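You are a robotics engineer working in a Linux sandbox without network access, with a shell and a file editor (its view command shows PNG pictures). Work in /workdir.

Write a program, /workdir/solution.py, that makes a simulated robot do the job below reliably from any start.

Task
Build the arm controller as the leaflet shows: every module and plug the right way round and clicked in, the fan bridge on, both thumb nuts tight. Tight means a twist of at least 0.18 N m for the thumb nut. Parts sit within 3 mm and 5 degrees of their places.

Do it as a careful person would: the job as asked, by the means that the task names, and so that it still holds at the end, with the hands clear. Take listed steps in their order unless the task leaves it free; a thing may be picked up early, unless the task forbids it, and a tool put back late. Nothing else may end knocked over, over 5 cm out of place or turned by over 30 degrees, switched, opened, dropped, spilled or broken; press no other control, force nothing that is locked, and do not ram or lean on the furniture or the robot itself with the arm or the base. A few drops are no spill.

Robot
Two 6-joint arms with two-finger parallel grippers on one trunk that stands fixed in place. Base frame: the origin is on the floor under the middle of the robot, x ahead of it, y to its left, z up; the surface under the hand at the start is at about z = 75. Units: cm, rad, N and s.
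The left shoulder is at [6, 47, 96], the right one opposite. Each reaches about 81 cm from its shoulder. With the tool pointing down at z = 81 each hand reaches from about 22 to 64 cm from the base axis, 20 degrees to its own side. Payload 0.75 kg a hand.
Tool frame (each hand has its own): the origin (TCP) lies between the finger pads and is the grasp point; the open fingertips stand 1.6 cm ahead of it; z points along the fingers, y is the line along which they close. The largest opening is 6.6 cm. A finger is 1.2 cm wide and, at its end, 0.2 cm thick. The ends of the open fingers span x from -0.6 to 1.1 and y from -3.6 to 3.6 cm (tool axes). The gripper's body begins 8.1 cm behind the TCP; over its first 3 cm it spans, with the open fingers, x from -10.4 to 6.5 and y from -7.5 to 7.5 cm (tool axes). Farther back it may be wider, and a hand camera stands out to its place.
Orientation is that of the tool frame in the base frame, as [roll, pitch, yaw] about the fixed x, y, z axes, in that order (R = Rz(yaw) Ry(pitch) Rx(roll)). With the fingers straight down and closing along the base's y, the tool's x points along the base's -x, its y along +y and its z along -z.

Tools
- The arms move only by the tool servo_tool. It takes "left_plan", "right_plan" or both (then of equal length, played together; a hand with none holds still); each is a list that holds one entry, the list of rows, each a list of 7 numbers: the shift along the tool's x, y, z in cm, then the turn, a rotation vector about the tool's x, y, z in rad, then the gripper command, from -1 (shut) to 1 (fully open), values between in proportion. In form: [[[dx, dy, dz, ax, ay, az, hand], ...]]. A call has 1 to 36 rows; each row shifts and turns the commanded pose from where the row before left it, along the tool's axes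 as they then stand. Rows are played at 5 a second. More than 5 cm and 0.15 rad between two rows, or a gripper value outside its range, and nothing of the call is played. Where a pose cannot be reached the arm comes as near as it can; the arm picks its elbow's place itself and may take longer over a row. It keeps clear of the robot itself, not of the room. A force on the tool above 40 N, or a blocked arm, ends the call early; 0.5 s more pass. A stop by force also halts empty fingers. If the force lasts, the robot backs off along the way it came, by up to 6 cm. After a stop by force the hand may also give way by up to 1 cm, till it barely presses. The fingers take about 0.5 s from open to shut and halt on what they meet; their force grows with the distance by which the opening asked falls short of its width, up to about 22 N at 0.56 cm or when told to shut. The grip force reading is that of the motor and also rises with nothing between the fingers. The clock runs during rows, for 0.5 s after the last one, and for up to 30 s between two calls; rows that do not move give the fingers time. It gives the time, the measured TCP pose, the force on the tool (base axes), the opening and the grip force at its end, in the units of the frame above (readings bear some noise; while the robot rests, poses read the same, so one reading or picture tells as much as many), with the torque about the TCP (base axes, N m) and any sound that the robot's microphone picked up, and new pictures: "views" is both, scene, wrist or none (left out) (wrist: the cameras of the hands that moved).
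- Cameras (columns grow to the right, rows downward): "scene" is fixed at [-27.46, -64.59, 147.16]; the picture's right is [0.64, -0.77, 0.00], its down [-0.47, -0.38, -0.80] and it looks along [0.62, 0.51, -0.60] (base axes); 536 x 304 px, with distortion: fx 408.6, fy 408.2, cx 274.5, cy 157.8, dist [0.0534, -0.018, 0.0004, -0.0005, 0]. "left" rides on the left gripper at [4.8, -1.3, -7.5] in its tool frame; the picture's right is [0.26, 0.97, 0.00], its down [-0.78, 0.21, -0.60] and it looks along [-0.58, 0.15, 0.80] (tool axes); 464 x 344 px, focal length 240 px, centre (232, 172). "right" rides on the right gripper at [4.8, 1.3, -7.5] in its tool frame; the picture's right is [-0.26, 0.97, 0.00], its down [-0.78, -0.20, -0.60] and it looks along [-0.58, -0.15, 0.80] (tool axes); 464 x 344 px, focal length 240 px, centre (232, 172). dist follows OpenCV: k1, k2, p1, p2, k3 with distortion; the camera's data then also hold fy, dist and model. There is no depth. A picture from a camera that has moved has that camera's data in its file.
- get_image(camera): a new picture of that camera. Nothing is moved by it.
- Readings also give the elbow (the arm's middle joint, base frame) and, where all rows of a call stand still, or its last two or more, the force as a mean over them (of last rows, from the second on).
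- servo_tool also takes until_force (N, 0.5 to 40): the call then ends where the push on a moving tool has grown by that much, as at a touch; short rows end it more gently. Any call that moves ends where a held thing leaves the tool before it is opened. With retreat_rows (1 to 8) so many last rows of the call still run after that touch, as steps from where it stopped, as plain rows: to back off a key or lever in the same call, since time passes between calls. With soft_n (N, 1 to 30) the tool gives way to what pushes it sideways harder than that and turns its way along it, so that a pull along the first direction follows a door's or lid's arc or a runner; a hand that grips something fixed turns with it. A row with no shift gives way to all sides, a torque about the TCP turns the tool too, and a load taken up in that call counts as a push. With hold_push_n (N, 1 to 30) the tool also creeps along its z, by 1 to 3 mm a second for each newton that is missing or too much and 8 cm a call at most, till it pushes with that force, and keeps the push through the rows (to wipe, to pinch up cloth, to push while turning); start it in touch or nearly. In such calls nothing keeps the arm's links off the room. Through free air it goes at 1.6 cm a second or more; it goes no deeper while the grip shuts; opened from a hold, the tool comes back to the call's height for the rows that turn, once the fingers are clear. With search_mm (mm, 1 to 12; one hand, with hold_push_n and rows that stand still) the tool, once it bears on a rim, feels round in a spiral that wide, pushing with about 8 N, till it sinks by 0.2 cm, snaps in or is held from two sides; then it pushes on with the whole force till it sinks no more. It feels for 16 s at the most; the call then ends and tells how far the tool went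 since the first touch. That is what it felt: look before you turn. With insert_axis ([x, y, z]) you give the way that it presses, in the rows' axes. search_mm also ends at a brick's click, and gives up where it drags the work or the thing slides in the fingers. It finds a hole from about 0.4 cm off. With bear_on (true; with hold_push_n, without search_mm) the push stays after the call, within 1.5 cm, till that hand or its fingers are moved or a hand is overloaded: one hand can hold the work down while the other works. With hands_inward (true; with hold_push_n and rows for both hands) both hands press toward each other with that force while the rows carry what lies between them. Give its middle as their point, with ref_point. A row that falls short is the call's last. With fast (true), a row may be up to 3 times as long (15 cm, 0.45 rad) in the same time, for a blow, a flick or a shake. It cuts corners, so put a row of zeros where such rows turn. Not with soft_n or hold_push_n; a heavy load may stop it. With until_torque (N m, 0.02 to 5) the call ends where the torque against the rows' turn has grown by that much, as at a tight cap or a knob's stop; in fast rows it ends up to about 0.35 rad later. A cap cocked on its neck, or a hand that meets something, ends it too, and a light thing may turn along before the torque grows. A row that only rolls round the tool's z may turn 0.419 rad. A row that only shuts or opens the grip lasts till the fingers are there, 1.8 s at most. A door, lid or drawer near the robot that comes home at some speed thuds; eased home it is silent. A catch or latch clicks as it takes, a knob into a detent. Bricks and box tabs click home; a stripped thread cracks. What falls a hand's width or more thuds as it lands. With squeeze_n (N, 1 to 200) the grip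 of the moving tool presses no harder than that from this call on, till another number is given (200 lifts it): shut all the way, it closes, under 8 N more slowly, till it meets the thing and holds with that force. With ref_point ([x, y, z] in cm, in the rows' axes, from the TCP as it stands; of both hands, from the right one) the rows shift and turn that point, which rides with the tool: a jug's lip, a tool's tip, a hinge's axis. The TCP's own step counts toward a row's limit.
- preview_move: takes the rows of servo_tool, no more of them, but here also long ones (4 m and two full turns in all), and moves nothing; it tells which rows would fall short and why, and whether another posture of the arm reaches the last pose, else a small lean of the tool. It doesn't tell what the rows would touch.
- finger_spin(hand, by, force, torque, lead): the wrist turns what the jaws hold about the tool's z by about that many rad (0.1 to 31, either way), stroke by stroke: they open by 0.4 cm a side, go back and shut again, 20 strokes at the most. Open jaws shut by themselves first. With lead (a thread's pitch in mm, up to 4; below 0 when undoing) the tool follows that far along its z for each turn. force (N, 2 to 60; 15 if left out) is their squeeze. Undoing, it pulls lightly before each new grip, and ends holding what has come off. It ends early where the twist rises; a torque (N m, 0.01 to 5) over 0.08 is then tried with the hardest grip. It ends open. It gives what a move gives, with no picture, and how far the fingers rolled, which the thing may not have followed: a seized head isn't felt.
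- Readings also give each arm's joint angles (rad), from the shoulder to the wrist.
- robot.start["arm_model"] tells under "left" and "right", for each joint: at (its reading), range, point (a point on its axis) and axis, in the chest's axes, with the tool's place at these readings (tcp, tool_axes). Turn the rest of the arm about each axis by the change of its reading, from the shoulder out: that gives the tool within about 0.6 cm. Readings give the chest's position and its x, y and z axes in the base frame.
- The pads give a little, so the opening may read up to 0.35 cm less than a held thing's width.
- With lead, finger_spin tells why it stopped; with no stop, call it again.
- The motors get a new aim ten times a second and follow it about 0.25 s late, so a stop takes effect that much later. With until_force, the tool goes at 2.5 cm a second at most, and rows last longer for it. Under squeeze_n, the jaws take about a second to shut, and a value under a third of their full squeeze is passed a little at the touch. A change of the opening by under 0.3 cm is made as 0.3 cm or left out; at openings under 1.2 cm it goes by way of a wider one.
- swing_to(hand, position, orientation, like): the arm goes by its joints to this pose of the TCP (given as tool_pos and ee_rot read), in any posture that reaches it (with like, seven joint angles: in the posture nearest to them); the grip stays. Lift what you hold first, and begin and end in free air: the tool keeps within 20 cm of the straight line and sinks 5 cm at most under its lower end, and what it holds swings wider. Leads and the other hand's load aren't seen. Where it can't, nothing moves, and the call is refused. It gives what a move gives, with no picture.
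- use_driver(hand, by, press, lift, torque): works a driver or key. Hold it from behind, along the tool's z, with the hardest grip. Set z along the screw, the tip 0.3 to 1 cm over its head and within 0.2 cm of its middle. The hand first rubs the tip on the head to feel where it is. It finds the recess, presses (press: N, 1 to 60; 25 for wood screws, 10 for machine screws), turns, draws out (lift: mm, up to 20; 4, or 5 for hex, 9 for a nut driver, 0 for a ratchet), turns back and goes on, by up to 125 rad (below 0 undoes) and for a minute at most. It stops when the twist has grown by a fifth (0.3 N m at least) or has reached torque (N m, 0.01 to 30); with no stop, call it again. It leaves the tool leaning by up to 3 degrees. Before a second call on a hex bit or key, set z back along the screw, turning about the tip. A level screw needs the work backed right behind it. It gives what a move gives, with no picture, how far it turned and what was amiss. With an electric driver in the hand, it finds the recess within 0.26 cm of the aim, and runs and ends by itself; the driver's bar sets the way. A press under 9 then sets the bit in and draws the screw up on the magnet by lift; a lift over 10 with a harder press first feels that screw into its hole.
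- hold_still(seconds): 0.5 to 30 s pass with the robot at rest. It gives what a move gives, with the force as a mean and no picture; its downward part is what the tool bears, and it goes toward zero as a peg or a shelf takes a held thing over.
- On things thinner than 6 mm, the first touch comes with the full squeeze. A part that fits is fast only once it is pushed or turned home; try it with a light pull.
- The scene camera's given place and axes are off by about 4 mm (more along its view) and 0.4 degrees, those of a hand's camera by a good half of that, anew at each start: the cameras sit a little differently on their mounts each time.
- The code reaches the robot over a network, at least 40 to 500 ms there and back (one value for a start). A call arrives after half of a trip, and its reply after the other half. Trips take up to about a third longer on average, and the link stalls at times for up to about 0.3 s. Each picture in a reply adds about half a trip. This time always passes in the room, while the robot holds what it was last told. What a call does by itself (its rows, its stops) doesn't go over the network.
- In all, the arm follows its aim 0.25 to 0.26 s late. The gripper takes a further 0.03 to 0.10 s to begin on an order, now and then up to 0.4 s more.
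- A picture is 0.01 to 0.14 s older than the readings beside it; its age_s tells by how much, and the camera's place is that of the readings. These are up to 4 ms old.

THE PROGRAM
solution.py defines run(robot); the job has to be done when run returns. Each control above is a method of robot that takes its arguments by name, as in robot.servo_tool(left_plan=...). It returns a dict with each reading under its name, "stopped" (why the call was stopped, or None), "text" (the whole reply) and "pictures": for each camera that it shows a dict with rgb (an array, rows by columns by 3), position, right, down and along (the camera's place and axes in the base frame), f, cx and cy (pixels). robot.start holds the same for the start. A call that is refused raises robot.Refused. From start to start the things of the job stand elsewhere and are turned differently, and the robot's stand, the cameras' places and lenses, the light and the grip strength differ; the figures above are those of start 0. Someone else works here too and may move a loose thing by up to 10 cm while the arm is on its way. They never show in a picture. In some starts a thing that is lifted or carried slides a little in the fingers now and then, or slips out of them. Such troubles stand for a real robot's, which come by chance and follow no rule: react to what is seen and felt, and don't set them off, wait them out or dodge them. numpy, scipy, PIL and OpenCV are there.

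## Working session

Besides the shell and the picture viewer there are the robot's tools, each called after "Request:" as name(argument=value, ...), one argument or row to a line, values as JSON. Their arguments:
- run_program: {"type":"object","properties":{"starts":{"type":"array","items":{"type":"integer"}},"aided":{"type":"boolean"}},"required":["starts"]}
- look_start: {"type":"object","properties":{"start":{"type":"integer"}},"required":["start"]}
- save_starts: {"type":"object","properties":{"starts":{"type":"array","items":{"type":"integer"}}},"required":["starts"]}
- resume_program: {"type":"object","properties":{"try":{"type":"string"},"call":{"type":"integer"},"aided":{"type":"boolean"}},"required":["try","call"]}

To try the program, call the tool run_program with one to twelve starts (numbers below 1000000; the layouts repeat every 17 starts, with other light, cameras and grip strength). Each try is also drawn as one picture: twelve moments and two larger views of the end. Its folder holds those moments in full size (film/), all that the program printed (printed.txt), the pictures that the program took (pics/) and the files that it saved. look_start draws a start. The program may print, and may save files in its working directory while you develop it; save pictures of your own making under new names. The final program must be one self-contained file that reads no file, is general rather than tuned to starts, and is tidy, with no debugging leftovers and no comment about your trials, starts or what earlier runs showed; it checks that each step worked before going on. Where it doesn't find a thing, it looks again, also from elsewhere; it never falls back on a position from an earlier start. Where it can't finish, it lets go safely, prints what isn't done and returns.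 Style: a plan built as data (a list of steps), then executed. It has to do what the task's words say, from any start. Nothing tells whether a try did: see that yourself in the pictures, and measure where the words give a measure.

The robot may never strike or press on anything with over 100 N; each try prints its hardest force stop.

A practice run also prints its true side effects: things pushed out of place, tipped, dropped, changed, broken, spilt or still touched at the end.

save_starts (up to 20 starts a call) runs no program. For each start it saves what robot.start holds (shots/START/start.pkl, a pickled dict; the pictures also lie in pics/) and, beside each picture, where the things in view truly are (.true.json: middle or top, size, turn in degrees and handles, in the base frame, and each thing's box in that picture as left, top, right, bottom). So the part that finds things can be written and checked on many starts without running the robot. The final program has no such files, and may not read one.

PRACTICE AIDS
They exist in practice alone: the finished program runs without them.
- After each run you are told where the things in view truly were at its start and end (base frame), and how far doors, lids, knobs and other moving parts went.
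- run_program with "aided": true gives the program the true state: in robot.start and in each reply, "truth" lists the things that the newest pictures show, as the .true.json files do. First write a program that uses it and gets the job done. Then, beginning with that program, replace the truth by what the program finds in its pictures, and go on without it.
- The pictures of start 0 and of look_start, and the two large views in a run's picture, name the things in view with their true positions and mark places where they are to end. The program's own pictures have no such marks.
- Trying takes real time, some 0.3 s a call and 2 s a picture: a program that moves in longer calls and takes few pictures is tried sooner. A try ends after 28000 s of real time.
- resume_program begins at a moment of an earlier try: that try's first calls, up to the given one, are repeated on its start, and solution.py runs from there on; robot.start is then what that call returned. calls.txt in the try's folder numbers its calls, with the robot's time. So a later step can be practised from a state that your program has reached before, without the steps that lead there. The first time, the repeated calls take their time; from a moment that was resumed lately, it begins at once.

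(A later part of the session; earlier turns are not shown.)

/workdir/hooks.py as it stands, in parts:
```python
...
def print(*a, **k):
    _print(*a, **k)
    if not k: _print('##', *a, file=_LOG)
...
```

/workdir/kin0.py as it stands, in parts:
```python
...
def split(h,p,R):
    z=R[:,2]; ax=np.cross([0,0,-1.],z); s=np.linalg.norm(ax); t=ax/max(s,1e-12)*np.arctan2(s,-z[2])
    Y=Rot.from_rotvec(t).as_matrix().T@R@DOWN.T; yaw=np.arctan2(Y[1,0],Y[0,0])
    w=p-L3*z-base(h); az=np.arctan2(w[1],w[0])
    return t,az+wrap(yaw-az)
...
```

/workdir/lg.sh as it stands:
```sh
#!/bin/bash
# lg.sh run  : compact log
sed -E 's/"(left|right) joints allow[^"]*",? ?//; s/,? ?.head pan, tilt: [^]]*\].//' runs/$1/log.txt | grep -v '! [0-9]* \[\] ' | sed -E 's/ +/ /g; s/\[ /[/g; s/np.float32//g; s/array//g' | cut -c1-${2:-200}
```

```bash
cd /workdir && for s in 341 348; do echo "#### $s"; ./lg.sh 039_start$s 190 | awk '/== plug_in \(.regulator/,/== plug_in \(.relay/' | grep -v "^ look" | head -70; done
```

```text
#### 341
== plug_in ('regulator', 'regulator') t 133
 route regulator 21.1 right spot [41.76 -7.5 ] up [0. 0. 1.] 0.3s
pick regulator right across [-0. -1. 0.] tilt 0.30 MAKESHIFT at [53.02 -3.4 75.4 ] call 68
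 follow regulator 0.75 1.00 [2. 1. 0.1 0. 0. -1.1]
 follow regulator 0.67 1.00 [1.6 1.1 0.2 -0. 0. -0.1]
 ease 7 steps, left -0.02 [-1.6 -0.2] F [-5.3 -5.3 1. ]
 holds w 2.58 [1.6 0. 0.2 0. 0. 0. ]
 withdraw 5 steps worst 2.2
 carried 11 rows, top 5.2 off [2. -1. 4.]
 in hand [1.7 -0. 0.3 0.1 0.1 -0.4] | 0.66 [0.1 -0.1 -0.1] 0.65 [0.4 -0.6 -0.2] 0.66 [0.4 -0.7 -1.2]
 ease 10 steps, left -0.07 [0.6 -0.2] F [-5.4 -6.1 7.2]
 withdraw 8 steps worst 3.6
 route regulator 4.7 left 0.2s
pick regulator left across [-1. 0. 0.] tilt 0.36 at [41.82 -7.48 75.4 ] call 115
 follow regulator 0.74 1.00 [-4.2 -0.3 0.2 0. 0. 0.3]
 follow regulator 0.69 1.00 [0.1 0.1 0.1 0. 0. 0.3]
 ease 10 steps, left -0.05 [-0.4 0.9] F [1.4 -3.4 1.2]
 holds w 2.06 [0. -0.9 0.5 0.2 -0. -0. ]
 withdraw 4 steps worst 2.9
 carried 13 rows, top 9.6 off [2. -5. 13.]
 in hand [-0. -0.8 0.4 0.3 0.2 -0.1] | 0.68 [-0.1 -0. -0.1] 0.68 [-0.1 -0. -0.3] 0.67 [-0.3 0. -1.9]
 in hand [-0. -0.7 0.3 0.5 0.2 -0.1] | 0.67 [-0.1 0. -0.3] 0.68 [-0.3 0.3 -0.7] 0.72 [-0.5 -0.1 -3.6]
 ease 9 steps, left 0.02 [0.1 -0.1] F [-6.3 5.4 8.6]
 press 6 steps NO CLICK F [1.99 -2.4 27. ] moved [-0.3 0.6 -3.3]
 withdraw 9 steps worst 4.3
 inspect regulator 0.84 1.00 [-0.2 -0.1 1.2 0.8 0.1 0.2]
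 ease 5 steps, left 0.09 [0.3 -0.2] F [-3.7 3.6 9. ]
 ! 190 ['stopped in row 4 (left hand): the force on the tool passed its limit at 41 N (the readings are from after the stop); the commanded pose is now the measured one'] F [0.14 -1.2 39.6 ]
 press 7 steps NO CLICK F [0.14 -1.2 39.6 ] moved [0.2 0.2 0.1]
 withdraw 5 steps worst 2.9
 inspect regulator 0.87 0.86 [-0.2 -0.1 0.3 0.1 -0.1 -0.6]
## setback: the regulator has not clicked home
 route regulator 0.2 left 0.1s
pick regulator left across [-1. 0. 0.] tilt -0.00 at [45.51 7.96 77.15] call 199
 follow regulator 0.82 1.00 [0.2 0.5 0.1 0. -0. 0.2]
 follow regulator 0.76 1.00 [-0.1 0. 0.1 0. 0. 0. ]
 ease 7 steps, left -0.08 [-0.4 -0.4] F [-5. 4.4 0.3]
 holds w 1.28 [0. 0.3 0.9 -0.8 0. -0. ]
 withdraw 6 steps worst 2.0
 carried 3 rows, top 6.4 off [3. -2. 5.]
 in hand [0. 0.1 0.8 -0.6 0.1 0.2] | 0.62 [0.2 0.1 -0.3] 0.63 [0.2 0.2 -0.5] 0.70 [-0.1 -0.4 -3.3]
 in hand [0. 0.1 0.8 -0.6 0.1 0.2] | 0.55 [0.2 0. -0.3] 0.55 [0.4 -0.3 -0.5] 0.64 [-0. -0.1 -2.8]
 ease 11 steps, left 0.08 [0.1 -0. ] F [-2.5 1.8 8.9]
 ! 236 ['heard: snap'] F [0.53 -0.83 19.49] T 0.09
 press 3 steps click F [0.53 -0.83 19.49] moved [-0.4 0.4 -1.3]
 withdraw 6 steps worst 2.6
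 inspect regulator 0.83 1.00 [-0.2 0.4 0.4 1.2 0. -0.2]
== plug_in ('relay', 'relay') t 391
#### 348
== plug_in ('regulator', 'regulator') t 227
 route regulator 4.5 left 0.1s
pick regulator left across [-1. 0. 0.] tilt 0.36 at [47.35 -3.9 75.4 ] call 116
 follow regulator 0.88 1.00 [-1.4 -0.5 0.2 0. 0. -0.4]
 follow regulator 0.77 1.00 [0. 0.7 0.2 0. 0. 0.1]
 ease 4 steps, left 0.04 [-0.8 0.1] F [4.6 -4.5 0.8]
 holds w 2.06 [-0. -0.1 -0.4 -0.1 0. 0. ]
 withdraw 4 steps worst 1.5
 carried 12 rows, top 6.3 off [-0. -0. -3.]
 in hand [-0.2 -0.3 -0.3 -0.1 0.1 -0.5] | 0.68 [0.2 -0.1 -0. ] 0.68 [0.4 -0.5 0. ] 0.68 [0.5 -0.6 0.3]
 in hand [-0.2 -0.3 -0.3 -0.1 0.1 -0.5] | 0.60 [0.2 -0.1 -0.1] 0.60 [0.4 -0.6 -0.1] 0.60 [0.4 -0.6 0. ]
 ease 22 steps, left -0.07 [0.2 0.4] F [-4.2 4.6 8.1]
 press 5 steps NO CLICK F [0.16 -1.27 25.33] moved [-0.5 0.5 -1.2]
 withdraw 8 steps worst 4.3
 inspect regulator 0.86 1.00 [-0.2 -0.2 1.7 0.7 0.2 0.1]
 ease 5 steps, left 0.11 [0.2 0.4] F [-5.7 6.5 10.8]
 ! 192 ['stopped in row 4 (left hand): the force on the tool passed its limit at 45 N (the readings are from after the stop); the commanded pose is now the measured one'] F [1.41 -1.28 40.72
 press 7 steps NO CLICK F [1.41 -1.28 40.72] moved [-0.7 1.6 -0.1]
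 withdraw 5 steps worst 3.7
 inspect regulator 0.87 0.91 [-0.2 -0.3 0.6 0. 0.1 0.2]
## setback: the regulator has not clicked home
 route regulator 0.2 left 0.2s
pick regulator left across [-1. 0. 0.] tilt -0.00 at [40.04 7.91 77.18] call 201
 follow regulator 0.82 1.00 [0.3 0.3 0.1 0. 0. 0.3]
 follow regulator 0.75 0.99 [-0.1 -0.1 0.1 0. 0. 0.2]
 ease 8 steps, left -0.17 [0.6 -0.7] F [1.1 -1. 2.3]
 holds w 1.30 [-0. 0.6 1.7 -0.6 0. 0. ]
 withdraw 7 steps worst 4.6
 carried 3 rows, top 6.3 off [3. -3. 5.]
 in hand [-0. 0.6 1.6 -0.4 0.2 -0.3] | 0.53 [0.1 0.1 -0.1] 0.53 [-0.2 0.7 -0.3] 0.57 [-0.4 0.6 -2. ]
 in hand [-0. 0.4 1.7 -0.4 0.3 -0.2] | 0.55 [0.2 0. -0.1] 0.56 [0.3 -0.1 -0.2] 0.56 [-0.1 -0. -1.8]
 ease 10 steps, left 0.44 [0.4 -0.4] F [-1.9 3.1 8.4]
 withdraw 5 steps worst 2.4
 in hand [0. 0.6 1.6 -0.4 0.1 -0.1] | 0.55 [0.1 0.1 -0.1] 0.55 [-0.2 0.8 -0.2] 0.59 [-0.5 0.6 -2.2]
 in hand [0.1 0.5 1.7 -0.4 0.2 -0.2] | 0.51 [0.2 0. -0.1] 0.52 [0.3 -0.3 -0.2] 0.54 [-0.3 -0.1 -2.5]
 ease 13 steps, left 0.11 [0.1 -0.4] F [-0.7 2.5 8.6]
 ! 261 ['heard: snap'] F [1.65 -2.6 17.17] T -0.08
 press 2 steps click F [1.65 -2.6 17.17] moved [-0.3 0.5 -1.4]
 withdraw 7 steps worst 3.2
 inspect regulator 0.83 1.00 [-0.2 0.3 0.8 1.1 -0.2 -0.1]
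== plug_in ('relay', 'relay') t 435
```

```bash
cd /workdir && echo "#### 342"; ./lg.sh 039_start342 190 | awk '/== plug_in \(.regulator/,/== plug_in \(.relay/' | grep -v "^ look" | head -50; echo "### 343"; ./lg.sh 039_start343 190 | awk '/== screw_on/,/zzz/' | grep -v "^ look" | grep -B14 -A40 "setback" | head -90
```

```text
#### 342
== plug_in ('regulator', 'regulator') t 107
 route regulator 2.7 right 0.1s
pick regulator right across [-1. 0. 0.] tilt -0.24 at [47.97 -8.97 75.4 ] call 60
 follow regulator 0.64 0.99 [-0. -0.8 0.2 0. -0. 0.7]
 follow regulator 0.59 0.98 [-0.1 1.5 0.3 0. 0. -1. ]
 ease 11 steps, left -0.27 [-2. -1.3] F [-3.3 -2.2 1.4]
 holds w 2.10 [-0. 1.3 2.7 0.1 -0. -0. ]
 withdraw 4 steps worst 3.3
 carried 12 rows, top 6.3 off [5. 2. 20.]
 in hand [-0.3 1.3 2.4 0.4 0.1 -0.7] | 0.56 [0.1 0.2 -0.2] 0.57 [-0.2 1.1 -0.5] 0.60 [-0.3 0.9 -1.6]
 in hand [-0.2 1.1 2.4 0.5 0. -0.4] | 0.57 [0.3 0.1 -0.3] 0.58 [0.1 0.6 -0.6] 0.62 [-0.1 -0.4 -3.1]
 ease 9 steps, left 0.36 [0.2 -0.5] F [1.5 2.4 8.1]
 withdraw 5 steps worst 1.2
 in hand [-0.3 2.7 2.7 10.2 0.3 -0.5] | 0.17 [0.8 0.2 -0.2] 0.40 [1.6 1.5 -0.4] 0.51 [0.1 -0.7 -10.1]
## setback: the regulator has shifted too far in the fingers
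 carried 12 rows, top 6.2 off [-1. 6. 4.]
 in hand [-0.3 2.9 2.8 10.4 0.2 -0.2] | 0.66 [-0.2 -0.1 -0.2] 0.65 [-0.4 0.2 -0.3] 0.67 [-0.6 0.4 -1.7]
 ease 17 steps, left 0.00 [2.6 2.6] F [0.1 -0.1 8.1]
 withdraw 6 steps worst 1.0
 route regulator 1.6 right 0.1s
pick regulator right across [-1. 0. 0.] tilt -0.24 at [47.17 -9.97 75.4 ] call 142
 follow regulator 0.63 0.99 [0.8 0.2 0.3 0. 0. 0.5]
 follow regulator 0.56 0.98 [-0.3 0.2 0.2 0. -0. -1. ]
 ease 8 steps, left 0.01 [-0.4 0.3] F [2.1 1.7 1.6]
 holds w 1.29 [-0. -0.3 -0.1 0.1 -0. 0. ]
 withdraw 5 steps worst 3.0
 carried 12 rows, top 6.5 off [3. 2. 16.]
 in hand [0.1 -0.1 -0.1 0.4 -0. 0.1] | 0.49 [-0.1 0. -0.3] 0.50 [-0.3 0.2 -0.6] 0.52 [-0.5 0.3 -2.3]
 in hand [-0.1 -0.1 -0. 0.4 0. -0. ] | 0.54 [-0.1 -0.1 -0.2] 0.55 [0.1 -0.8 -0.5] 0.58 [-0.2 -0.9 -2.4]
 ease 9 steps, left 0.12 [0.2 0.1] F [-2.6 -5.7 8.4]
 ! 175 ['heard: snap'] F [-2.17 -1.77 15.65] T 0.01
 press 2 steps click F [-2.17 -1.77 15.65] moved [-0.8 0. -1.2]
 withdraw 8 steps worst 3.2
 inspect regulator 0.70 0.99 [-0.1 0.3 0.4 0.9 -0.2 0.4]
== plug_in ('relay', 'relay') t 281
### 343
== screw_on ('thumb nut', 'first stud') t 843
 route thumb nut 11.2 right spot [29.51 -6.97] up [0. 0. 1.] 0.7s
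 route thumb nut 8.8 right spot [29.51 -6.97] up [0. 0. 1.] 0.8s
pick thumb nut right across [1. -0. 0.] tilt 0.00 at [35.07 -8.61 75.45] call 525
 follow thumb nut 0.82 1.00 [-1. 0.2 0.2 -0. 0. -0.5]
 follow thumb nut 0.69 1.00 [0.2 0.7 0.1 -0. -0. 0.1]
 ease 8 steps, left -0.04 [0.2 -0.9] F [-1.7 -3.5 1.5]
 holds w 2.48 [0. 0.9 0.4 -0.3 0. 0. ]
 withdraw 6 steps worst 2.1
 ! 550 ['stopped in row 5 (right hand): the held thing left the tool; the commanded pose is now the measured one'] F [-0.3 -0.6 -0.2] T -0.02
## setback: the thumb nut slipped out of the fingers
 identify thumb nut 0.92 [31.19 -7.23 75.4 ]
 found thumb nut [-9.4 -122.6 13.8 179. -2.8 6.5]
 settle thumb nut 3 0.88 (([31.38, -7.4 , 76.09]), ([0., 0., 1.]))
 route thumb nut 14.0 right spot [41.55 0.45] up [0. 0. 1.] 0.7s
 route thumb nut 7.6 right spot [29.5 -6.97] up [0. 0. 1.] 0.8s
pick thumb nut right across [1. -0. 0.] tilt 0.00 at [31.38 -7.4 75.4 ] call 560
 follow thumb nut 0.86 1.00 [0.2 0.2 0.1 0. 0. 0.3]
 follow thumb nut 0.78 1.00 [0.1 0.1 0.2 -0. -0. -0.8]
 ease 9 steps, left 0.01 [-0.1 0.7] F [1.6 0.5 1.4]
 holds w 2.44 [0. -0.6 -0.1 0.2 -0. -0. ]
 withdraw 7 steps worst 4.7
 carried 4 rows, top 4.6 off [4. 5. 12.]
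 in hand [-0.3 -1.1 0. 0.3 -0. -0. ] | 0.68 [-0.4 -0.2 0.1] 0.68 [-0.2 -0.7 0.2] 0.67 [0. -1.2 2.3]
 ease 14 steps, left -0.02 [0.5 0.1] F [-0.2 -0.5 8.5]
 withdraw 8 steps worst 4.6
 route thumb nut 14.0 right spot [41.55 0.45] up [0. 0. 1.] 0.9s
 route thumb nut 2.5 left 0.4s
pick thumb nut left across [-1. 0. 0.] tilt -0.00 at [29.56 -6.91 75.4 ] call 605
 follow thumb nut 0.89 1.00 [-0.4 0.4 0. 0. 0. -2.5]
 follow thumb nut 0.76 1.00 [-0.2 -0.2 0.2 -0. -0. -0.4]
 ease 9 steps, left -0.08 [0.7 -0.1] F [0.3 0.8 1. ]
 holds w 2.41 [0. 0. 0.8 0.1 -0. 0. ]
 withdraw 4 steps worst 2.7
 carried 17 rows, top 9.7 off [-1. -2. 5.]
 in hand [-0.2 0.4 1.2 0.4 -0.1 -0. ] | 0.78 [-0.4 -0.4 -0.2] 0.80 [0.1 -1.4 -0. ] 0.80 [0.1 -1.3 -0.3]
 in hand [-0.2 0.4 1.2 0.4 -0.1 0.1] | 0.78 [-0.4 -0.4 -0.3] 0.80 [0.2 -1.5 -0. ] 0.80 [0.2 -1.4 -0.2]
 ease 13 steps, left -0.04 [0.1 0.9] F [-4.6 4.1 9.2]
 press 2 steps NO CLICK F [0.1 -0.41 12.32] moved [-0.1 0.1 -0.1]
 press 0 steps NO CLICK F [0.1 -0.41 12.32] moved [0. 0. 0.]
 roll -2.46 -> 2.69 T 0.060 F [4.3 -5.3 11.1] w 2.41 moved [-0. 0.5 -1.1]
 withdraw 6 steps worst 1.6
 inspect thumb nut 0.77 1.00 [-0.2 -0.2 0.9 0.1 -0.1 -0. ]
 centre 5 steps from 6.83 to 6.27 [-0.5 0.1 1. ]
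 press 2 steps NO CLICK F [0.05 -0.44 10.07] moved [0.2 -0. -0.1]
 roll -2.71 -> 2.68 T 0.070 F [1.5 -2. 3.4] w 2.48 moved [-0.2 0.2 -1.3]
 withdraw 3 steps worst 2.0
 inspect thumb nut 0.77 1.00 [-0.4 -0.2 0.1 -0. -0.1 0. ]
 centre 3 steps from 6.61 to 6.3 [-0.2 -0.2 1.6]
 press 2 steps NO CLICK F [-0.45 0.53 11.07] moved [0.2 -0. -0.2]
 roll -2.70 -> 2.69 T 0.070 F [1. -2.3 6.9] w 2.48 moved [0.1 0.5 -0.8]
```

```bash
cd /workdir && cat src/c_models.py && cat src/h_grasp.py
```

```text
# ---------------------------------------------------------------- the kit
# Each thing's origin is the middle of its underside; its axes are the board's once it is in place:
# x from the drivers toward the processor, y toward the BASE socket.

BLACK, DARK, STEEL = (22, 22, 25), (48, 48, 52), (175, 175, 178)
TABLE_GREY, TRAY_BLUE, BOARD_GREEN = (165, 162, 165), (90, 145, 178), (42, 100, 68)
PCB_TOP, SOCKET_TOP, POST_TOP, STUD_TOP = 1.72, 2.14, 4.66, 6.0
PCB_SIZE, TRAY_SIZE = np.array([11.04, 17.36]), np.array([20.9, 49.9])
TABLE, TRAY_FLOOR = 75.0, 0.4

SOCKETS = {                                       # middle and size of the opening
    'processor': (2.625, 3.62, 2.14, 4.97),
    'regulator': (2.63, -2.21, 1.96, 3.15),
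    'relay': (3.64, -6.61, 1.35, 1.72),
    'BASE': (-2.50, 5.435, 1.94, 1.555),
    'LIFT': (-2.50, 1.715, 1.94, 1.555),
    'GRIP': (-2.50, -2.00, 1.94, 1.555),
    'inner terminal': (-0.80, -5.62, 1.14, 2.05),
    'outer terminal': (-4.30, -6.21, 1.14, 2.05),
}
STUDS = {'first stud': (0.83, 7.835), 'second stud': (0.83, -7.835)}


def board_shape():
    solids = [box((85, 85, 95), 0, 0, 12, 18.4, 0.2, 1.12, 0.15), box(BOARD_GREEN, 0, 0, *PCB_SIZE, PCB_TOP - 0.16, PCB_TOP)]
    solids += [cylinder(STEEL, x, y, 0.24, PCB_TOP, PCB_TOP + 0.005, 12) for x in (-5.09, 5.09) for y in (-8.12, 8.12)]
    for socket in SOCKETS.values():
        solids += walls(DARK, *socket, 0.135, PCB_TOP, SOCKET_TOP)
    for i, (x, y) in enumerate(STUDS.values()):
        solids += [cylinder((45, 70 + i, 20), x, y, 0.57, PCB_TOP, POST_TOP, 6, np.pi / 6),
                   cylinder((150, 125 + i, 35), x, y, 0.57, POST_TOP, POST_TOP + 0.005, 6, np.pi / 6),
                   cylinder((150, 150 + i, 150), x, y, 0.27, POST_TOP, STUD_TOP, 12)]
    lettering = [(4.8, 3.75, 7.3), (-4.45, 5.6, 2.3), (-4.45, 1.8, 2.3), (-4.45, -1.95, 2.3)]
    return Shape(solids + [box(None, x, y, 0.6, length, PCB_TOP, PCB_TOP + 0.003) for x, y, length in lettering])


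def tray_shape():
    inner = TRAY_SIZE - 0.64
    return Shape([box(TRAY_BLUE, 0, 0, *inner, TRAY_FLOOR - 0.01, TRAY_FLOOR), box(TABLE_GREY, 0, 0, 70, 100, -0.01, 0)]
                 + walls((80, 135, 170), 0, 0, *inner, 0.32, 0, 0.98))


def processor_shape():
    return Shape([box(DARK, 0, 0, 1.9, 4.7, 0, 0.8), box((90, 45, 125), 0, 0, 2.42, 5.19, 0.8, 0.94),
                  box(STEEL, 0, -0.19, 1.98, 2.38, 0.94, 1.88), box((176, 176, 178), 0, -2.085, 0.86, 0.73, 0.94, 1.28),
                  box(DARK, 0.3, 1.8, 0.76, 0.76, 0.94, 1.13), box((180, 175, 170), -0.7, 1.9, 0.35, 0.49, 0.94, 1.2)])


def regulator_shape():
    return Shape([box(DARK, 0, 0, 1.7, 2.9, 0, 0.8), box((35, 55, 130), 0, 0, 2.23, 3.4, 0.8, 0.92),
                  box((65, 65, 70), 0, 0.7, 1.29, 1.31, 0.92, 1.82, 0.12)]
                 + [cylinder(STEEL, x, -0.895, 0.4, 0.92, 1.9) for x in (-0.495, 0.495)])


def relay_shape():
    return Shape([box(DARK, 0, 0, 1.08, 1.45, 0, 0.75), box((225, 135, 40), 0, 0, 1.57, 1.965, 0.75, 2.35)])


def driver_shape(colour):
    fin, bed = tuple(0.95 * np.array(colour)), tuple(0.5 * np.array(colour))
    return Shape([box(DARK, 0, 0, 1.65, 1.35, 0, 0.8), box(colour, 0, 0, 2.2, 1.81, 0.8, 0.94),
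                  box(bed, 0.305, 0, 1.385, 1.38, 0.94, 1.23), box(DARK, -0.73, 0.4, 0.29, 0.375, 0.94, 1.13),
                  cylinder(STEEL, -0.75, -0.4, 0.21, 0.94, 1.15, 12)]
                 + [box(fin, 0.305, 0.313 * i, 1.385, 0.128, 1.23, 2.2) for i in range(-2, 3)])


def plug_shape():
    poles = (-0.75, -0.25, 0.25, 0.75)
    return Shape([box((35, 120, 65), 0, 0, 0.9, 1.75, 0, 0.76), box((60, 165, 95), 0, 0, 1.36, 2.16, 0.76, 2.2)]
                 + [cylinder(STEEL, 0.21, y, 0.185, 2.2, 2.205, 12) for y in poles]
                 + [box(BLACK, -0.68, y, 0.02, 0.295, 1.09, 1.51) for y in poles])


def bridge_shape():
    return Shape([box((30, 135, 215), 0, 0, 4.4, 18.0, 0, 0.36), box(DARK, 0, 0, 3.97, 3.94, 0.36, 1.56, 0.2),
                  cylinder((30, 30, 36), 0, 0, 1.865, 1.56, 1.562, 24), cylinder((70, 70, 76), 0, 0, 0.71, 1.56, 1.564)]
                 + [cylinder((35, 75, 110), 0, y, 0.37, 0.36, 0.365) for y in (-7.84, 7.84)])


def nut_shape():
    top = [((175, 138, 45), 1.305), ((145, 105, 22), 1.245), ((175, 138, 46), 0.385), (BLACK, 0.335)]
    underside = [((110, 80, 20), 0.75), ((165, 130, 40), 0.69), (BLACK, 0.335)]
    return Shape([cylinder((165, 130, 45), 0, 0, 1.305, 0.42, 1.35, 32), cylinder((160, 125, 30), 0, 0, 0.75, 0.01, 0.42)]
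                 + [cylinder(colour, 0, 0, radius, 1.35, 1.353 + 0.003 * i, 32) for i, (colour, radius) in enumerate(top)]
                 + [cylinder(colour, 0, 0, radius, 0.006 - 0.003 * i, 0.01) for i, (colour, radius) in enumerate(underside)],
                 sheen=(65, 90, 55))


# A grip is the fingertips' place on the part, the heading of the line across the jaws and the part's width there.
# Symmetry tells how often a part looks the same in a full turn; 0 is round.
Kind = namedtuple('Kind', 'name count symmetry shape grips')
DRIVER_GRIPS = [((0.3, 0, 1.36), 0, 1.4)]
KIT = [
    Kind('processor', 1, 1, processor_shape(), [((0, -0.19, 1.15), 90, 2.0)]),
    Kind('regulator', 1, 1, regulator_shape(), [((0, 0.55, 1.15), 90, 1.4)]),
    Kind('relay', 1, 2, relay_shape(), [((0, 0, 1.2), 0, 2.0), ((0, 0, 1.2), 90, 1.6)]),
    Kind('red driver', 1, 1, driver_shape((160, 35, 35)), DRIVER_GRIPS),
    Kind('yellow driver', 1, 1, driver_shape((185, 150, 35)), DRIVER_GRIPS),
    Kind('white driver', 1, 1, driver_shape((175, 175, 180)), DRIVER_GRIPS),
    Kind('terminal plug', 2, 1, plug_shape(), [((0, 0, 1.2), 0, 2.2), ((0, 0, 1.2), 90, 1.4)]),
    Kind('fan bridge', 1, 2, bridge_shape(), [((0, 0, 0.7), 0, 4.0), ((0, 0, 0.7), 90, 4.0)]),
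    Kind('thumb nut', 2, 0, nut_shape(), [((0, 0, 0.55), angle, 2.6) for angle in (0, 45, 90, 135)]),
]


def postures(kind, lean=(0, 0)):
    """For each face that a part can lie on, the upright one first, its poses at enough headings."""
    faces = [turn(), turn(x=np.pi), turn(y=np.pi / 2), turn(x=np.pi / 2), turn(y=-np.pi / 2), turn(x=-np.pi / 2)]
    steps = 4 * int(np.ceil(1.75 * kind.shape.radius))
    for i, face in enumerate(faces[:(3, 6, 4)[kind.symmetry]]):
        count = steps if i > 1 or any(lean) else steps // kind.symmetry if kind.symmetry else 1
        if np.ptp(apply(face, kind.shape.points)[:, 2]) < 4:
            yield [kind.shape.resting(turn(z=2 * np.pi * step / steps) @ turn(*lean) @ face) for step in range(count)]


def finger_shape(side):
    """A finger and its carrier in the tool's axes, with the jaws shut."""
    def section(z, x0, x1, y0, y1):
        return np.array([(x1, y1, z), (x0, y1, z), (x0, y0, z), (x1, y0, z)])

    carrier = np.array([(1.9, -3.8), (2.45, -4.2), (2.75, -4.8), (2.7, -5.4), (2.2, -6.0), (2.1, -8.1), (-1.5, -8.1), (-1.5, -3.8)])
    solids = [(section(-6.0, -2.8, 2.32, 0.7, 3.55), section(1.5, -0.13, 0.82, 0, 0.3)),
              (np.insert(carrier, 1, 3.6, 1), np.insert(carrier, 1, 0.6, 1))]
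    return Shape([(None, (a * [1, side, 1])[::side], (b * [1, side, 1])[::side]) for a, b in solids])


BARE_FLOOR = Shape([box(TRAY_BLUE, 0, 0, 100, 100, -0.01, 0)])
FINGERS = {side: finger_shape(side) for side in (-1, 1)}
FINGERTIP = np.array([0.35, 0.0, 1.5])
PALM_POINTS = np.vstack([lattice((-10.4, -7.5, -7.8), (6.5, 7.5, -7.8), 1.5), lattice((-10.4, -7.5, -11.1), (6.5, 7.5, -11.1), 17.0),
                         cylinder(None, 0, 0, 6.5, -20, -20, 8)[1]])
FINGER_EDGES = np.array([[(0.58, 0, 1.496), (0.06, 0, 1.506)],
                         [(-0.258, 0.035, 1.148), (-1.576, 0.392, -2.549)],
                         [(0.865, 0.407, 1.253), (1.362, 1.468, -1.2)]])


def finger_points(finger):
    shank = np.linspace(finger.points[4:8], finger.points[:4], 20)
    return np.vstack([*shank, *(shank + np.roll(shank, 1, 1)) / 2, finger.points[8:]])


FINGER_POINTS = {side: finger_points(finger) for side, finger in FINGERS.items()}


def open_fingers(opening):
    """Points on the outside of both fingers, in the tool's axes."""
    return np.vstack([points + (0, side * opening / 2, 0) for side, points in FINGER_POINTS.items()])


# ---------------------------------------------------------------- choosing a hand, a grip and a place

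# A hold's grip is the tool's pose in the part's axes. A makeshift hold serves to move the part, never to fit it.
Hold = namedtuple('Hold', 'arm grip width makeshift', defaults=[False])
Route = namedtuple('Route', 'strain part hold seat spot')
TILTS = (0.0, 0.12, -0.12, 0.24, -0.24, 0.36, -0.36, 0.47, -0.47)
STEEPEST = (-0.85, 0.58)                          # tilts at which the gripper's body still clears the floor
PICK_PLAY, NARROW_PLAY, RELEASE_PLAY = 1.5, 0.8, 1.2                      # how much wider than the part the jaws open
BOARD_MARKS = lattice((-5, -8, PCB_TOP), (5, 8, PCB_TOP), 2.0)
FERRY_STRAIN, OFF_TRAY_STRAIN, MAKESHIFT_STRAIN, RETRY_STRAIN = 6.0, 5.0, 6.0, 12.0


def upright_grips(part):
    tip = FINGERTIP if part.kind.symmetry else FINGERTIP * (0, 0, 1)
    return [(shift(*point) @ turn(z=np.radians(angle + flip)) @ POINTING_DOWN @ turn(y=tilt) @ shift(*-tip), width)
            for point, angle, width in part.kind.grips for flip in (0, 180) for tilt in TILTS]


def level_grips(part, middle, size, tilts):
    """Grips through a point of a part, however it lies, across each of its level axes; size holds the widths."""
    pose, lowest = part.pose, apply(part.pose, part.shape.points)[:, 2].min()
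    axes = (pose if part.kind.symmetry else pose @ turn(z=np.arctan2(-pose[2, 0], pose[2, 1])))[:3, :3].T
    for across, width in zip([*axes, *-axes], [*size, *size]):
        if abs(across[2]) < 0.5 and width < FULL_OPENING - 1:
            sideways = unit(np.cross(across, (0, 0, -1)))
            for tilt in tilts:
                tool = frame(middle, np.c_[sideways, across, np.cross(sideways, across)]) @ turn(y=tilt)
                depth = min(0.35, (middle[2] - lowest - 0.5) / -tool[2, 2])
                yield inverse(pose) @ tool @ shift(z=depth) @ shift(*-FINGERTIP), width


def waist_grips(part):
    return level_grips(part, apply(part.pose, part.shape.waist), part.shape.high - part.shape.low, (STEEPEST[1], 0.3, 0.0, -0.3))


def top_grips(part):
    """Shallow grips, for a part that lies too close to other things for the fingers to get down beside it."""
    pose, boxes = part.pose, part.shape.boxes
    tops = apply(pose, boxes.mean(1))[:, 2] + np.ptp(boxes, axis=1) @ np.abs(pose[2, :3]) / 2
    corners = boxes[tops > part.top - 0.5].reshape(-1, 3)
    middle = apply(pose, (corners.min(0) + corners.max(0)) / 2)
    return level_grips(part, np.r_[middle[:2], part.top - 0.3], np.ptp(corners, axis=0), (0.3, 0.0, -0.3))


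def uprightness(pose):
    """Which way up a part comes to rest from this pose: 1 on its feet, 0 on a side, -1 on its head."""
    return np.sign(pose[2, 2]) * (np.argmax(np.abs(pose[2, :3])) == 2)


def topple(part, pose):
    """The angle through which a part falls onto a face when it is let go in this pose."""
    up = pose[2, :3] if part.kind.symmetry else np.array([norm(pose[2, :2]), pose[2, 2]])
    return np.arccos(min(np.abs(up).max(), 1.0))


def best_posture(part, hold):
    """The pose, within the hand's tilts, in which to set a part down so that it comes to rest as upright as can be."""
    def badness(pose):
        too_tall = np.ptp(apply(pose, part.shape.points)[:, 2]) > 4.2
        return 1.8 * topple(part, pose) - uprightness(pose) + 3 * too_tall

    poses = [POINTING_DOWN @ turn(y=tilt) @ inverse(hold.grip) for tilt in np.linspace(*STEEPEST, 72)]
    return part.shape.resting(min(poses, key=badness))


class Planner:
    """Weighs the ways to handle one part among the other things as they now lie."""

    def __init__(self, bench, part):
        self.bench, self.part = bench, part
        self.relief, self.others = bench.relief(0.8, [part]), bench.things([part])
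        choices = [upright_grips, waist_grips, top_grips] if part.upright else [waist_grips, top_grips]
        self.holds = [Hold(arm, grip, width, grips is not choices[0])
                      for grips in choices for grip, width in grips(part) for arm in bench.arms]

    def strain(self, hold, pose, play):
        """How awkward it is to hold the part at this pose: by stretch, tilt, crowding and reaching past the tray's ends."""
        tool = pose @ hold.grip
        q, palm = hold.arm.angles_at(tool), apply(tool, PALM_POINTS)
        if q is None or self.relief.headroom(palm) < 0.3:
            return np.inf
        fingers = apply(tool, open_fingers(hold.width + play))
        low = fingers[fingers[:, 2] < FLOOR + 8]
        room = min([gap(low, thing) for thing in self.others if norm((thing.middle - tool[:3, 3])[:2]) < thing.shape.radius + 8]
                   + [np.linalg.norm(np.maximum(fingers[:, ::2] - PLATFORM, 0), axis=1).min()])
        excesses = [(1.0 - q[2]) / 0.3, slant(tool @ POINTING_DOWN) / 0.3, (0.5 - room) / 0.1, self.bench.overhang(palm) - 0.5]
        return float((np.maximum(excesses, 0) ** 2).sum()) if room > 0.03 and excesses[3] < 5.5 else np.inf

    def pick(self, hold):
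        """The strain of taking the part as it lies, and how much wider than it the jaws should open."""
        pose = self.part.pose
        failures = sum((np.abs(offset(pose @ hold.grip, tool)) < (0.8, 0.4, 0.2)).all() for tool in self.bench.holds_tried)
        extra = hold.arm.parked + MAKESHIFT_STRAIN * hold.makeshift + RETRY_STRAIN * failures
        return min((extra + self.strain(hold, pose, play) + 8 * (PICK_PLAY - play), play) for play in (PICK_PLAY, NARROW_PLAY))

    def seat_strain(self, hold, seat):
        """Strain at a seat on the board, where the camera should see the board and a nut needs room to roll."""
        board, is_nut = self.bench.board.pose, not self.part.kind.symmetry
        tool = board @ seat @ hold.grip
        roll = joint_angles(hold.arm.name, tool)[5]
        if hold.makeshift or is_nut and (slant(tool @ POINTING_DOWN) > 0.05 or roll > 0.5):
            return np.inf
        x, y, z = apply(inverse(tool @ hold.arm.mount) @ board, BOARD_MARKS).T
        in_sight = ((np.abs(x) < 0.9 * z) & (y > -0.7 * z) & (y < -0.2 * z)).sum()
        return self.strain(hold, board @ seat, RELEASE_PLAY) + 4 * np.exp(-in_sight / 5) + 0.2 * (roll + np.pi) * is_nut

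    def free_spots(self, postures, spacing):
        """Pairs of a detour and a pose where the part may be laid down, on the tray or just in front of it."""
        bench, shape = self.bench, self.part.shape
        places = apply(bench.tray.pose, lattice((-15, -21, 0), (15, 21, 0), spacing))
        in_front = (PLATFORM[0] + 8 < places[:, 0]) & (places[:, 0] < bench.tray.pose[0, 3])
        for posture in postures:
            ground = self.relief.under(places[:, None] + apply(posture, lattice(shape.low - 0.3, shape.high + 0.3, 1.0)))
            on_tray, on_table = (np.abs(ground - height).max(1) < 0.05 for height in (FLOOR, TABLE))
            for place, free, inside in zip(places, on_tray | (on_table & in_front), on_tray):
                if free:
                    spot = shift(*place[:2], FLOOR if inside else TABLE) @ posture
                    yield OFF_TRAY_STRAIN * (not inside) + 0.05 * norm(to_vector(inverse(self.part.pose) @ spot) * (1, 1, 1, 5, 5, 5)), spot

    def any_way_round(self, posture):
        return self.free_spots([turn(z=yaw) @ posture for yaw in np.arange(8) * np.pi / 4], 3.0)

    def put_aside(self, hold):
        """The best route by which this hold lays the part down, as upright as can be."""
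        posture = best_posture(self.part, hold)
        unsteadiness = 2 * apply(posture, self.part.shape.middle)[2] + (topple(self.part, posture) / 0.07) ** 2
        routes = [Route(detour + unsteadiness + self.strain(hold, spot, RELEASE_PLAY), self.part, hold, None, spot)
                  for detour, spot in self.any_way_round(posture)]
        return min(routes, key=lambda route: route.strain, default=Route(np.inf, self.part, hold, None, None))

    def onward(self, hold, seats):
        """What this hold can do: bring an upright part to a seat, or turn a tumbled one toward its feet."""
        if self.part.upright:
            return min((Route(self.seat_strain(hold, seat), self.part, hold, seat, None) for seat in seats),
                       key=lambda route: route.strain)
        if uprightness(best_posture(self.part, hold)) > min(uprightness(self.part.pose), 0):
            return self.put_aside(hold)
        return Route(np.inf, self.part, hold, None, None)

    def cheapest(self, strains, spot, play, limit):
        """The hold, if any, whose strain so far and at this spot add up to the least under limit; and that sum."""
        choice = None
        for i in np.argsort(strains):
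            if strains[i] >= limit:
                break
            total = strains[i] + self.strain(self.holds[i], spot, play)
            if total < limit:
                limit, choice = total, self.holds[i]
        return limit, choice

    def best_route(self, seats):
        """The best way onward: at once, or first to a spot where the part is taken anew."""
        part = self.part
        picks = np.array([self.pick(hold)[0] for hold in self.holds])
        routes = [self.onward(hold, seats) for hold in self.holds]
        ends = np.array([route.strain + MAKESHIFT_STRAIN * route.hold.makeshift for route in routes])
        if not np.isfinite(picks).any() or not np.isfinite(ends).any():
            return Route(np.inf, part, None, None, None)
        best = routes[np.argmin(picks + ends)]._replace(strain=(picks + ends).min())
        if best.strain > picks.min() + ends.min() + FERRY_STRAIN:
            spots = (self.free_spots([turn(z=heading(self.bench.board.pose))], 1.5) if part.upright
                     else self.any_way_round(part.shape.resting(part.pose)))
            for detour, spot in spots:
                rest, second = self.cheapest(ends + detour + FERRY_STRAIN, spot, PICK_PLAY, best.strain - picks.min())
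                total, first = self.cheapest(picks + rest, spot, RELEASE_PLAY, best.strain if second else 0)
                if first:
                    best = Route(total, part, first, None, spot)
        return best
```

```bash
cd /workdir && cat > t31.py <<'EOF'
import glob,re,sys,numpy as np
for run in sorted(sum((glob.glob('runs/'+p+'*') for p in sys.argv[2:]),[])):
    try: L=[re.sub(' +',' ',l.strip()) for l in open(run+'/log.txt')]
    except OSError: continue
    on=False; out=[]
    for l in L:
        if l.startswith('=='): on=sys.argv[1] in l
        if not on: continue
        if l.startswith('pick'): out.append('\n     '+' '.join(l.split(' at ')[0].split()[-8:]).replace('regulator',''))
        if l.startswith('holds'): out.append(l[6:])
        if l.startswith('press'): out.append('| '+('CLICK' if ' click' in l else 'no')+' F'+l.split(' F ')[1].split(']')[0].split()[-1])
        if l.startswith('ease') and out and 'w ' in ' '.join(out[-3:]): out.append('e'+l.split('left')[1].split('[')[0])
    print(run[5:],' '.join(out))
EOF
python3 t31.py regulator 036 038 039
```

```text
036_start208 
     right across [ 1. -0. 0.] tilt 0.47 w 2.09 [-0. 1.4 1. 0.4 -0. -0. ] e -0.05  
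     right across [ 1. -0. 0.] tilt 0.24 e 0.04  w 1.29 [-0. -0.1 -0.4 0.1 -0. 0. ] e 0.02  
      left across [-1. 0. 0.] tilt 0.12 e 0.04  w 1.29 [ 0. 0.5 -0.4 0.4 -0. -0. ] e -0.02  | CLICK F18.06
036_start249 
      left across [-1. 0. 0.] tilt 0.36 w 2.07 [ 0. -0.7 0.5 -0.5 0. -0. ] e 0.44  e 0.13  | CLICK F15.91
036_start256 
     right across [-0. -1. 0.] tilt 0.30 MAKESHIFT w 2.59 [ 1.1 0. -0.4 -0. 0.1 0. ] e 0.00  
      left across [-1. 0. 0.] tilt 0.12 e 0.05  w 1.29 [-0. -0. -0.5 -0.7 0. -0. ] e 0.52  e 0.10  | CLICK F19.84
036_start34 
      right across [-1. 0. 0.] tilt -0.24 w 1.27 [-0. 0.8 0.3 0.4 -0. 0. ] e 0.55  e 0.11  | CLICK F14.66
036_start37 
     right across [ 1. -0. 0.] tilt 0.12 w 1.28 [-0. 1.3 0.8 -0.1 0. -0. ] e 0.19  | CLICK F20.09
036_start41 
     left across [ 1. -0. 0.] tilt -0.12 w 1.29 [ 0. -1.7 0.4 -0.4 0. -0. ] e 0.54  e 0.17  | CLICK F16.43
036_start43 
      left across [-1. 0. 0.] tilt 0.24 w 2.09 [-0. -0.5 2.5 0. -0. 0. ] e 0.09  | CLICK F15.13
036_start44 
      left across [-1. 0. 0.] tilt -0.00 w 1.29 [-0. -0.2 0. 0. -0. -0. ] e 0.16  | CLICK F15.36
036_start46 
      right across [-1. 0. 0.] tilt -0.36 w 2.07 [ 0. -0.2 1. 0.2 -0. -0. ] e 0.04  | CLICK F17.09
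036_start50 
      right across [-1. 0. 0.] tilt -0.36 w 2.07 [-0. -0.6 0.3 -0.7 0. 0. ] e 0.28  | CLICK F15.32
036_start56 
      left across [-1. 0. 0.] tilt 0.12 w 2.09 [-0. -1.5 3.1 -0.4 0. 0. ] e 0.17  | CLICK F15.03
036_start88 
     right across [ 1. -0. 0.] tilt 0.12 w 1.27 [ 0. 0.4 0.5 0.4 -0. -0. ] e 0.09  | CLICK F19.66
038_start306 
      right across [-1. 0. 0.] tilt -0.24 w 1.30 [-0. 0.4 -0.4 -0.5 0. 0. ] e 0.05  | CLICK F18.03
038_start307 
     right across [-0. -1. 0.] tilt 0.30 MAKESHIFT w 2.57 [ 0.5 -0. -0.6 -0. -0.2 -0. ] e -0.09  
      left across [-1. 0. 0.] tilt 0.36 e 0.03  w 1.29 [-0. 0.1 -0.3 -0.3 0. 0. ] e 0.06  | CLICK F14.41
038_start309 
      right across [-1. 0. 0.] tilt -0.12 w 2.07 [ 0. 2. 1. 0.3 -0. 0. ] e 0.08  | CLICK F20.38
038_start310 
      right across [-1. 0. 0.] tilt -0.36 w 2.08 [ 0. 1.4 0.7 0.2 -0. 0. ] e 0.01  
      left across [-1. 0. 0.] tilt 0.36 e -0.42  w 2.08 [-0. -0.9 4.2 -0.1 0. 0. ] e 0.12  | no F26.95 e 0.07  | no F38.9 
     left across [ 1. -0. 0.] tilt -0.00 w 1.30 [-0. -0. 1.1 -0.2 0. -0. ] e 0.08  | CLICK F17.72
038_start311 
      left across [-1. 0. 0.] tilt 0.12 w 1.29 [ 0. -1.6 0.3 -0.5 0. 0. ] e 0.48  e 0.16  | CLICK F15.74
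038_start312 
      left across [-1. 0. 0.] tilt -0.00 w 1.28 [-0. -1.5 0.7 -0.6 0. -0. ] e 0.20  | CLICK F18.93
038_start313 
     left across [ 1. -0. 0.] tilt -0.12 w 1.28 [ 0. -0.8 -0.4 -0.6 0. 0. ] e 0.15  | CLICK F19.17
038_start314 
      left across [-1. 0. 0.] tilt 0.36 w 2.08 [-0. -0.4 0.3 -0.2 0. -0. ] e -0.02  | no F30.77 e 0.02  | CLICK F1.2
038_start315 
      left across [-1. 0. 0.] tilt 0.24 w 2.09 [ 0. -0.5 2. -0.1 0. 0. ] e 0.08  | CLICK F25.83
038_start317 
      left across [-1. 0. 0.] tilt 0.36 w 1.30 [-0. -1.9 -0.2 -0.6 0. -0. ] e 0.14  | CLICK F13.72
038_start318 
      right across [-1. 0. 0.] tilt -0.36 w 2.07 [-0. 0.8 0.8 0.4 -0. -0. ] e 0.07  | CLICK F17.93
038_start322 
      right across [-1. 0. 0.] tilt -0.36 w 2.09 [-0. 0.3 0.8 0.1 -0. 0. ] e 0.47  e 0.51  e 0.22  | CLICK F14.81
039_start340 
      right across [-1. 0. 0.] tilt -0.24 w 2.06 [ 0. -0.4 1. 0.1 -0. 0. ] e 0.02  | CLICK F16.41
039_start341 
     right across [-0. -1. 0.] tilt 0.30 MAKESHIFT w 2.58 [1.6 0. 0.2 0. 0. 0. ] e -0.07  
      left across [-1. 0. 0.] tilt 0.36 e -0.05  w 2.06 [ 0. -0.9 0.5 0.2 -0. -0. ] e 0.02  | no F27. e 0.09  | no F39.6 
      left across [-1. 0. 0.] tilt -0.00 w 1.28 [ 0. 0.3 0.9 -0.8 0. -0. ] e 0.08  | CLICK F19.49
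039_start342 
      right across [-1. 0. 0.] tilt -0.24 w 2.10 [-0. 1.3 2.7 0.1 -0. -0. ] e 0.36  e 0.00  
      right across [-1. 0. 0.] tilt -0.24 w 1.29 [-0. -0.3 -0.1 0.1 -0. 0. ] e 0.12  | CLICK F15.65
039_start343 
      right across [-1. 0. 0.] tilt -0.12 w 1.29 [-0. 0.4 0.4 -0. 0. 0. ] e 0.11  | CLICK F18.73
039_start344 
     right across [ 1. -0. 0.] tilt 0.24 w 1.30 [-0. 0.1 -0.5 -0.1 0. 0. ] e 0.03  
      left across [-1. 0. 0.] tilt 0.12 e -0.18  w 1.30 [ 0. 0.6 1.8 -0.8 0. -0. ] e 0.47  e 0.10  | CLICK F19.62
039_start345 
      left across [-1. 0. 0.] tilt 0.12 w 1.27 [-0. -0.9 1. 0.1 -0. -0. ] e 0.11  | CLICK F19.97
039_start346 
     left across [ 1. -0. 0.] tilt 0.00 w 1.30 [-0. 0.5 0.1 -0.3 0. 0. ] e 0.14  | CLICK F18.79
039_start347 
      left across [-1. 0. 0.] tilt 0.12 w 1.30 [ 0. 0.2 1.5 -0.7 0. -0. ] e 0.18  | CLICK F17.39
039_start348 
      left across [-1. 0. 0.] tilt 0.36 w 2.06 [-0. -0.1 -0.4 -0.1 0. 0. ] e -0.07  | no F25.33 e 0.11  | no F40.72 
      left across [-1. 0. 0.] tilt -0.00 w 1.30 [-0. 0.6 1.7 -0.6 0. 0. ] e 0.44  e 0.11  | CLICK F17.17
039_start349 
      left across [-1. 0. 0.] tilt 0.24 w 1.30 [-0. -0.4 1.2 -0.8 0. 0. ] e 0.18  | CLICK F16.09
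039_start352 
      right across [-1. 0. 0.] tilt -0.36 w 2.09 [-0. -0.5 0.6 -0.1 0. -0. ] e 0.01  | CLICK F14.2
039_start356 
      right across [-1. 0. 0.] tilt -0.36 w 2.07 [-0. -0.6 -0.2 0.5 -0. -0. ] e 0.03  | CLICK F16.92
```

```bash
cd /workdir && python3 t31.py processor 036 038 039 | paste - - | cut -c1-200 | head -60; ./lg.sh 038_start314 190 | awk '/== plug_in \(.regulator/,/== plug_in \(.relay/' | grep -v "^ look" | tail -14
```

```text
036_start208 	     left across [ 1. -0. 0.] tilt -0.00 w 1.89 [ 0. -1.6 -0.4 -0.3 0. 0. ] e 0.18  | CLICK F17.34
036_start249 	     left across [ 1. -0. 0.] tilt 0.00 w 1.87 [ 0. -0.3 -0.1 -0.3 0. -0. ] e 0.13  | CLICK F15.1
036_start256 	     left across [ 1. -0. 0.] tilt -0.00 w 1.89 [ 0. -1. 1.4 -0.1 0. 0. ] e 0.14  | CLICK F20.74
036_start34 	     left across [ 1. -0. 0.] tilt 0.00 w 1.88 [ 0. -0.7 -0.4 -0.2 -0. 0. ] e 0.08  | CLICK F16.22
036_start37 	     left across [ 1. -0. 0.] tilt 0.00 w 1.89 [ 0. -0.9 -0.2 -0.3 0. 0. ] e 0.11  | CLICK F16.74
036_start41 	     left across [ 1. -0. 0.] tilt -0.00 w 1.88 [-0. -0.6 1.2 -0.1 -0. 0. ] e 0.16  | CLICK F22.65
036_start43 	     left across [ 1. -0. 0.] tilt 0.00 w 2.06 [ 0. -0.9 0.8 0.1 -0. -0. ] e 0.10  | CLICK F17.92
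036_start44 	     left across [ 1. -0. 0.] tilt 0.00 w 1.89 [-0. 0.3 0.1 -0.4 0. -0. ] e -0.00  | CLICK F13.82
036_start46 	     left across [ 1. -0. 0.] tilt -0.00 w 1.88 [-0. 0.7 -0.7 -0.3 0. -0. ] e 0.07  | CLICK F17.6
036_start50 	     left across [ 1. -0. 0.] tilt -0.00 w 1.87 [ 0. -0.3 0.1 -0.3 0. -0. ] e 0.12  | CLICK F16.7
036_start56 	     left across [ 1. -0. 0.] tilt 0.00 w 1.90 [ 0. -1.7 0.5 -0.3 -0. -0. ] e 0.10  | CLICK F18.
036_start88 	     left across [ 1. -0. 0.] tilt 0.00 w 1.87 [ 0. -0.4 -0.3 0.1 -0. -0. ] e 0.08  | CLICK F21.65
038_start306 	     left across [ 1. -0. 0.] tilt -0.00 
     left across [ 1. -0. 0.] tilt 0.00 w 1.89 [ 0. 1.2 -0.2 -0.4 0. 0. ] e 0.40  | CLICK F16.63	038_start307 
     left across [ 1. -0. 0.] tilt -0.00 w 1.88 [ 0. -1.1 -0.2 -0.1 -0. -0. ] e 0.08  | CLICK F18.15	038_start309 
     left across [ 1. -0. 0.] tilt 0.00 w 1.89 [ 0. -0.9 0.7 -0.5 0. 0. ] e 0.09  | CLICK F16.42	038_start310 
     left across [ 1. -0. 0.] tilt -0.00 w 1.89 [ 0. -0.8 0.4 0. -0. -0. ] e 0.03  | CLICK F16.4	038_start311 
     left across [ 1. -0. 0.] tilt 0.00 w 1.89 [-0. -0.1 0.4 -0.7 0. -0. ] e 0.03  | CLICK F20.25	038_start312 
     left across [ 1. -0. 0.] tilt 0.00 w 1.90 [ 0. 0.6 -0.1 0.1 -0. -0. ] e 0.05  | CLICK F15.74	038_start313 
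     left across [ 1. -0. 0.] tilt 0.00 w 1.88 [ 0. 0.3 1.4 0.2 -0. -0. ] e 0.09  | CLICK F19.07	038_start314 
     left across [ 1. -0. 0.] tilt 0.00 w 1.88 [ 0. -0.2 0.3 -0.1 0. 0. ] e 0.07  | CLICK F19.12	038_start315 
     left across [ 1. -0. 0.] tilt 0.00 w 1.89 [ 0. 0.1 0.1 0.2 -0. -0. ] e 0.09  | CLICK F19.22	038_start317 
     left across [ 1. -0. 0.] tilt 0.00 w 1.90 [ 0. -0.7 0.5 -0.2 0. -0. ] e 0.11  | CLICK F19.25	038_start318 
     left across [ 1. -0. 0.] tilt 0.00 w 1.89 [ 0. -0.2 -0.7 -0.4 0. 0. ] e 0.07  | CLICK F17.08	038_start322 
     left across [ 1. -0. 0.] tilt -0.00 w 1.90 [-0. 0. 0.8 -0.3 0. 0. ] e 0.07  | CLICK F19.48	039_start340 
     left across [ 1. -0. 0.] tilt 0.00 w 1.89 [ 0. -1.5 -0.3 -0.4 0. 0. ] e 0.49  e 0.10  | CLICK F18.37	039_start341 
     left across [ 1. -0. 0.] tilt -0.00 w 1.88 [ 0. -1.3 1.1 -0.4 0. 0. ] e 0.86  e 0.13  | CLICK F14.12	039_start342 
     left across [ 1. -0. 0.] tilt 0.00 w 1.88 [ 0. -0.1 0.3 -0.2 0. -0. ] e 0.08  | CLICK F18.91	039_start343 
     left across [ 1. -0. 0.] tilt -0.00 w 1.88 [-0. -0.6 -0.7 -0.8 0. 0. ] e 0.13  | CLICK F18.46	039_start344 
     left across [ 1. -0. 0.] tilt 0.00 w 1.89 [-0. -0.1 -0.6 -0.2 0. 0. ] e 0.03  | CLICK F20.71	039_start345 
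     left across [ 1. -0. 0.] tilt 0.00 w 1.88 [ 0. -1.6 0.3 0.4 -0. 0. ] e 0.04  | CLICK F17.53	039_start346 
     left across [ 1. -0. 0.] tilt 0.00 w 1.87 [ 0. 0.8 -0.4 0. 0. 0. ] e 0.08  | CLICK F17.8	039_start347 
     left across [ 1. -0. 0.] tilt -0.00 w 1.90 [ 0. 0.8 1.4 -0.2 -0. -0. ] e 0.18  | CLICK F16.58	039_start348 
     left across [ 1. -0. 0.] tilt -0.00 	     left across [-0. 1. 0.] tilt 0.00 MAKESHIFT w 5.08 [-0.3 -0. 0.2 0. -0.7 -0. ] e -0.02  
     left across [ 1. -0. 0.] tilt -0.00 e 0.07  w 1.90 [ 0. 0.5 -0.7 -0.4 0. 0. ] e 0.07  | CLICK F20.93	039_start349 
     left across [ 1. -0. 0.] tilt 0.00 w 1.89 [ 0. -0.4 -0.5 -0.4 -0. -0. ] e 0.16  | CLICK F19.05	039_start352 
     left across [ 1. -0. 0.] tilt 0.00 w 2.28 [ 0. -1.7 2.8 -0. -0. 0. ] e 0.16  | CLICK F15.69	039_start356 
     left across [ 1. -0. 0.] tilt 0.00 w 1.87 [ 0. -0.4 -0.2 -0.7 0. -0. ] e 0.54  e 0.63  e 0.20  | CLICK F17.71	
 withdraw 5 steps worst 2.1
 carried 12 rows, top 6.2 off [-1. 0. -3.]
 in hand [0. -0.8 0.5 -0. 0.3 0.5] | 0.70 [0.5 -0. -0.2] 0.70 [0.6 -0.4 -0.4] 0.70 [0.4 -0.5 -2.9]
 in hand [-0. -0.8 0.4 0. 0.4 0.5] | 0.64 [0.5 0. -0.3] 0.64 [0.6 -0.4 -0.5] 0.64 [0.2 -0.4 -3.9]
 ease 8 steps, left -0.02 [0.4 0. ] F [-5.5 5.8 7.7]
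 press 5 steps NO CLICK F [-0.08 0.26 30.77] moved [-0.4 1.1 -3.2]
 withdraw 9 steps worst 3.4
 inspect regulator 0.89 1.00 [-0.1 -0.2 2.2 0.8 0. 0.6]
 ease 7 steps, left 0.02 [-0.3 -0.5] F [-7.5 5.9 8.3]
 ! 134 ['heard: snap', 'stopped in row 3 (left hand): the force on the tool passed its limit at 43 N (the readings are from after the stop); the commanded pose is now the measured one'] F [-
 press 7 steps click F [-2.1 1.1 1.2] moved [-0.8 0.4 -0.5]
 withdraw 5 steps worst 2.4
 inspect regulator 0.90 0.82 [-0.1 -0.2 0.2 0.3 -0.1 -1.3]
== plug_in ('relay', 'relay') t 262
```

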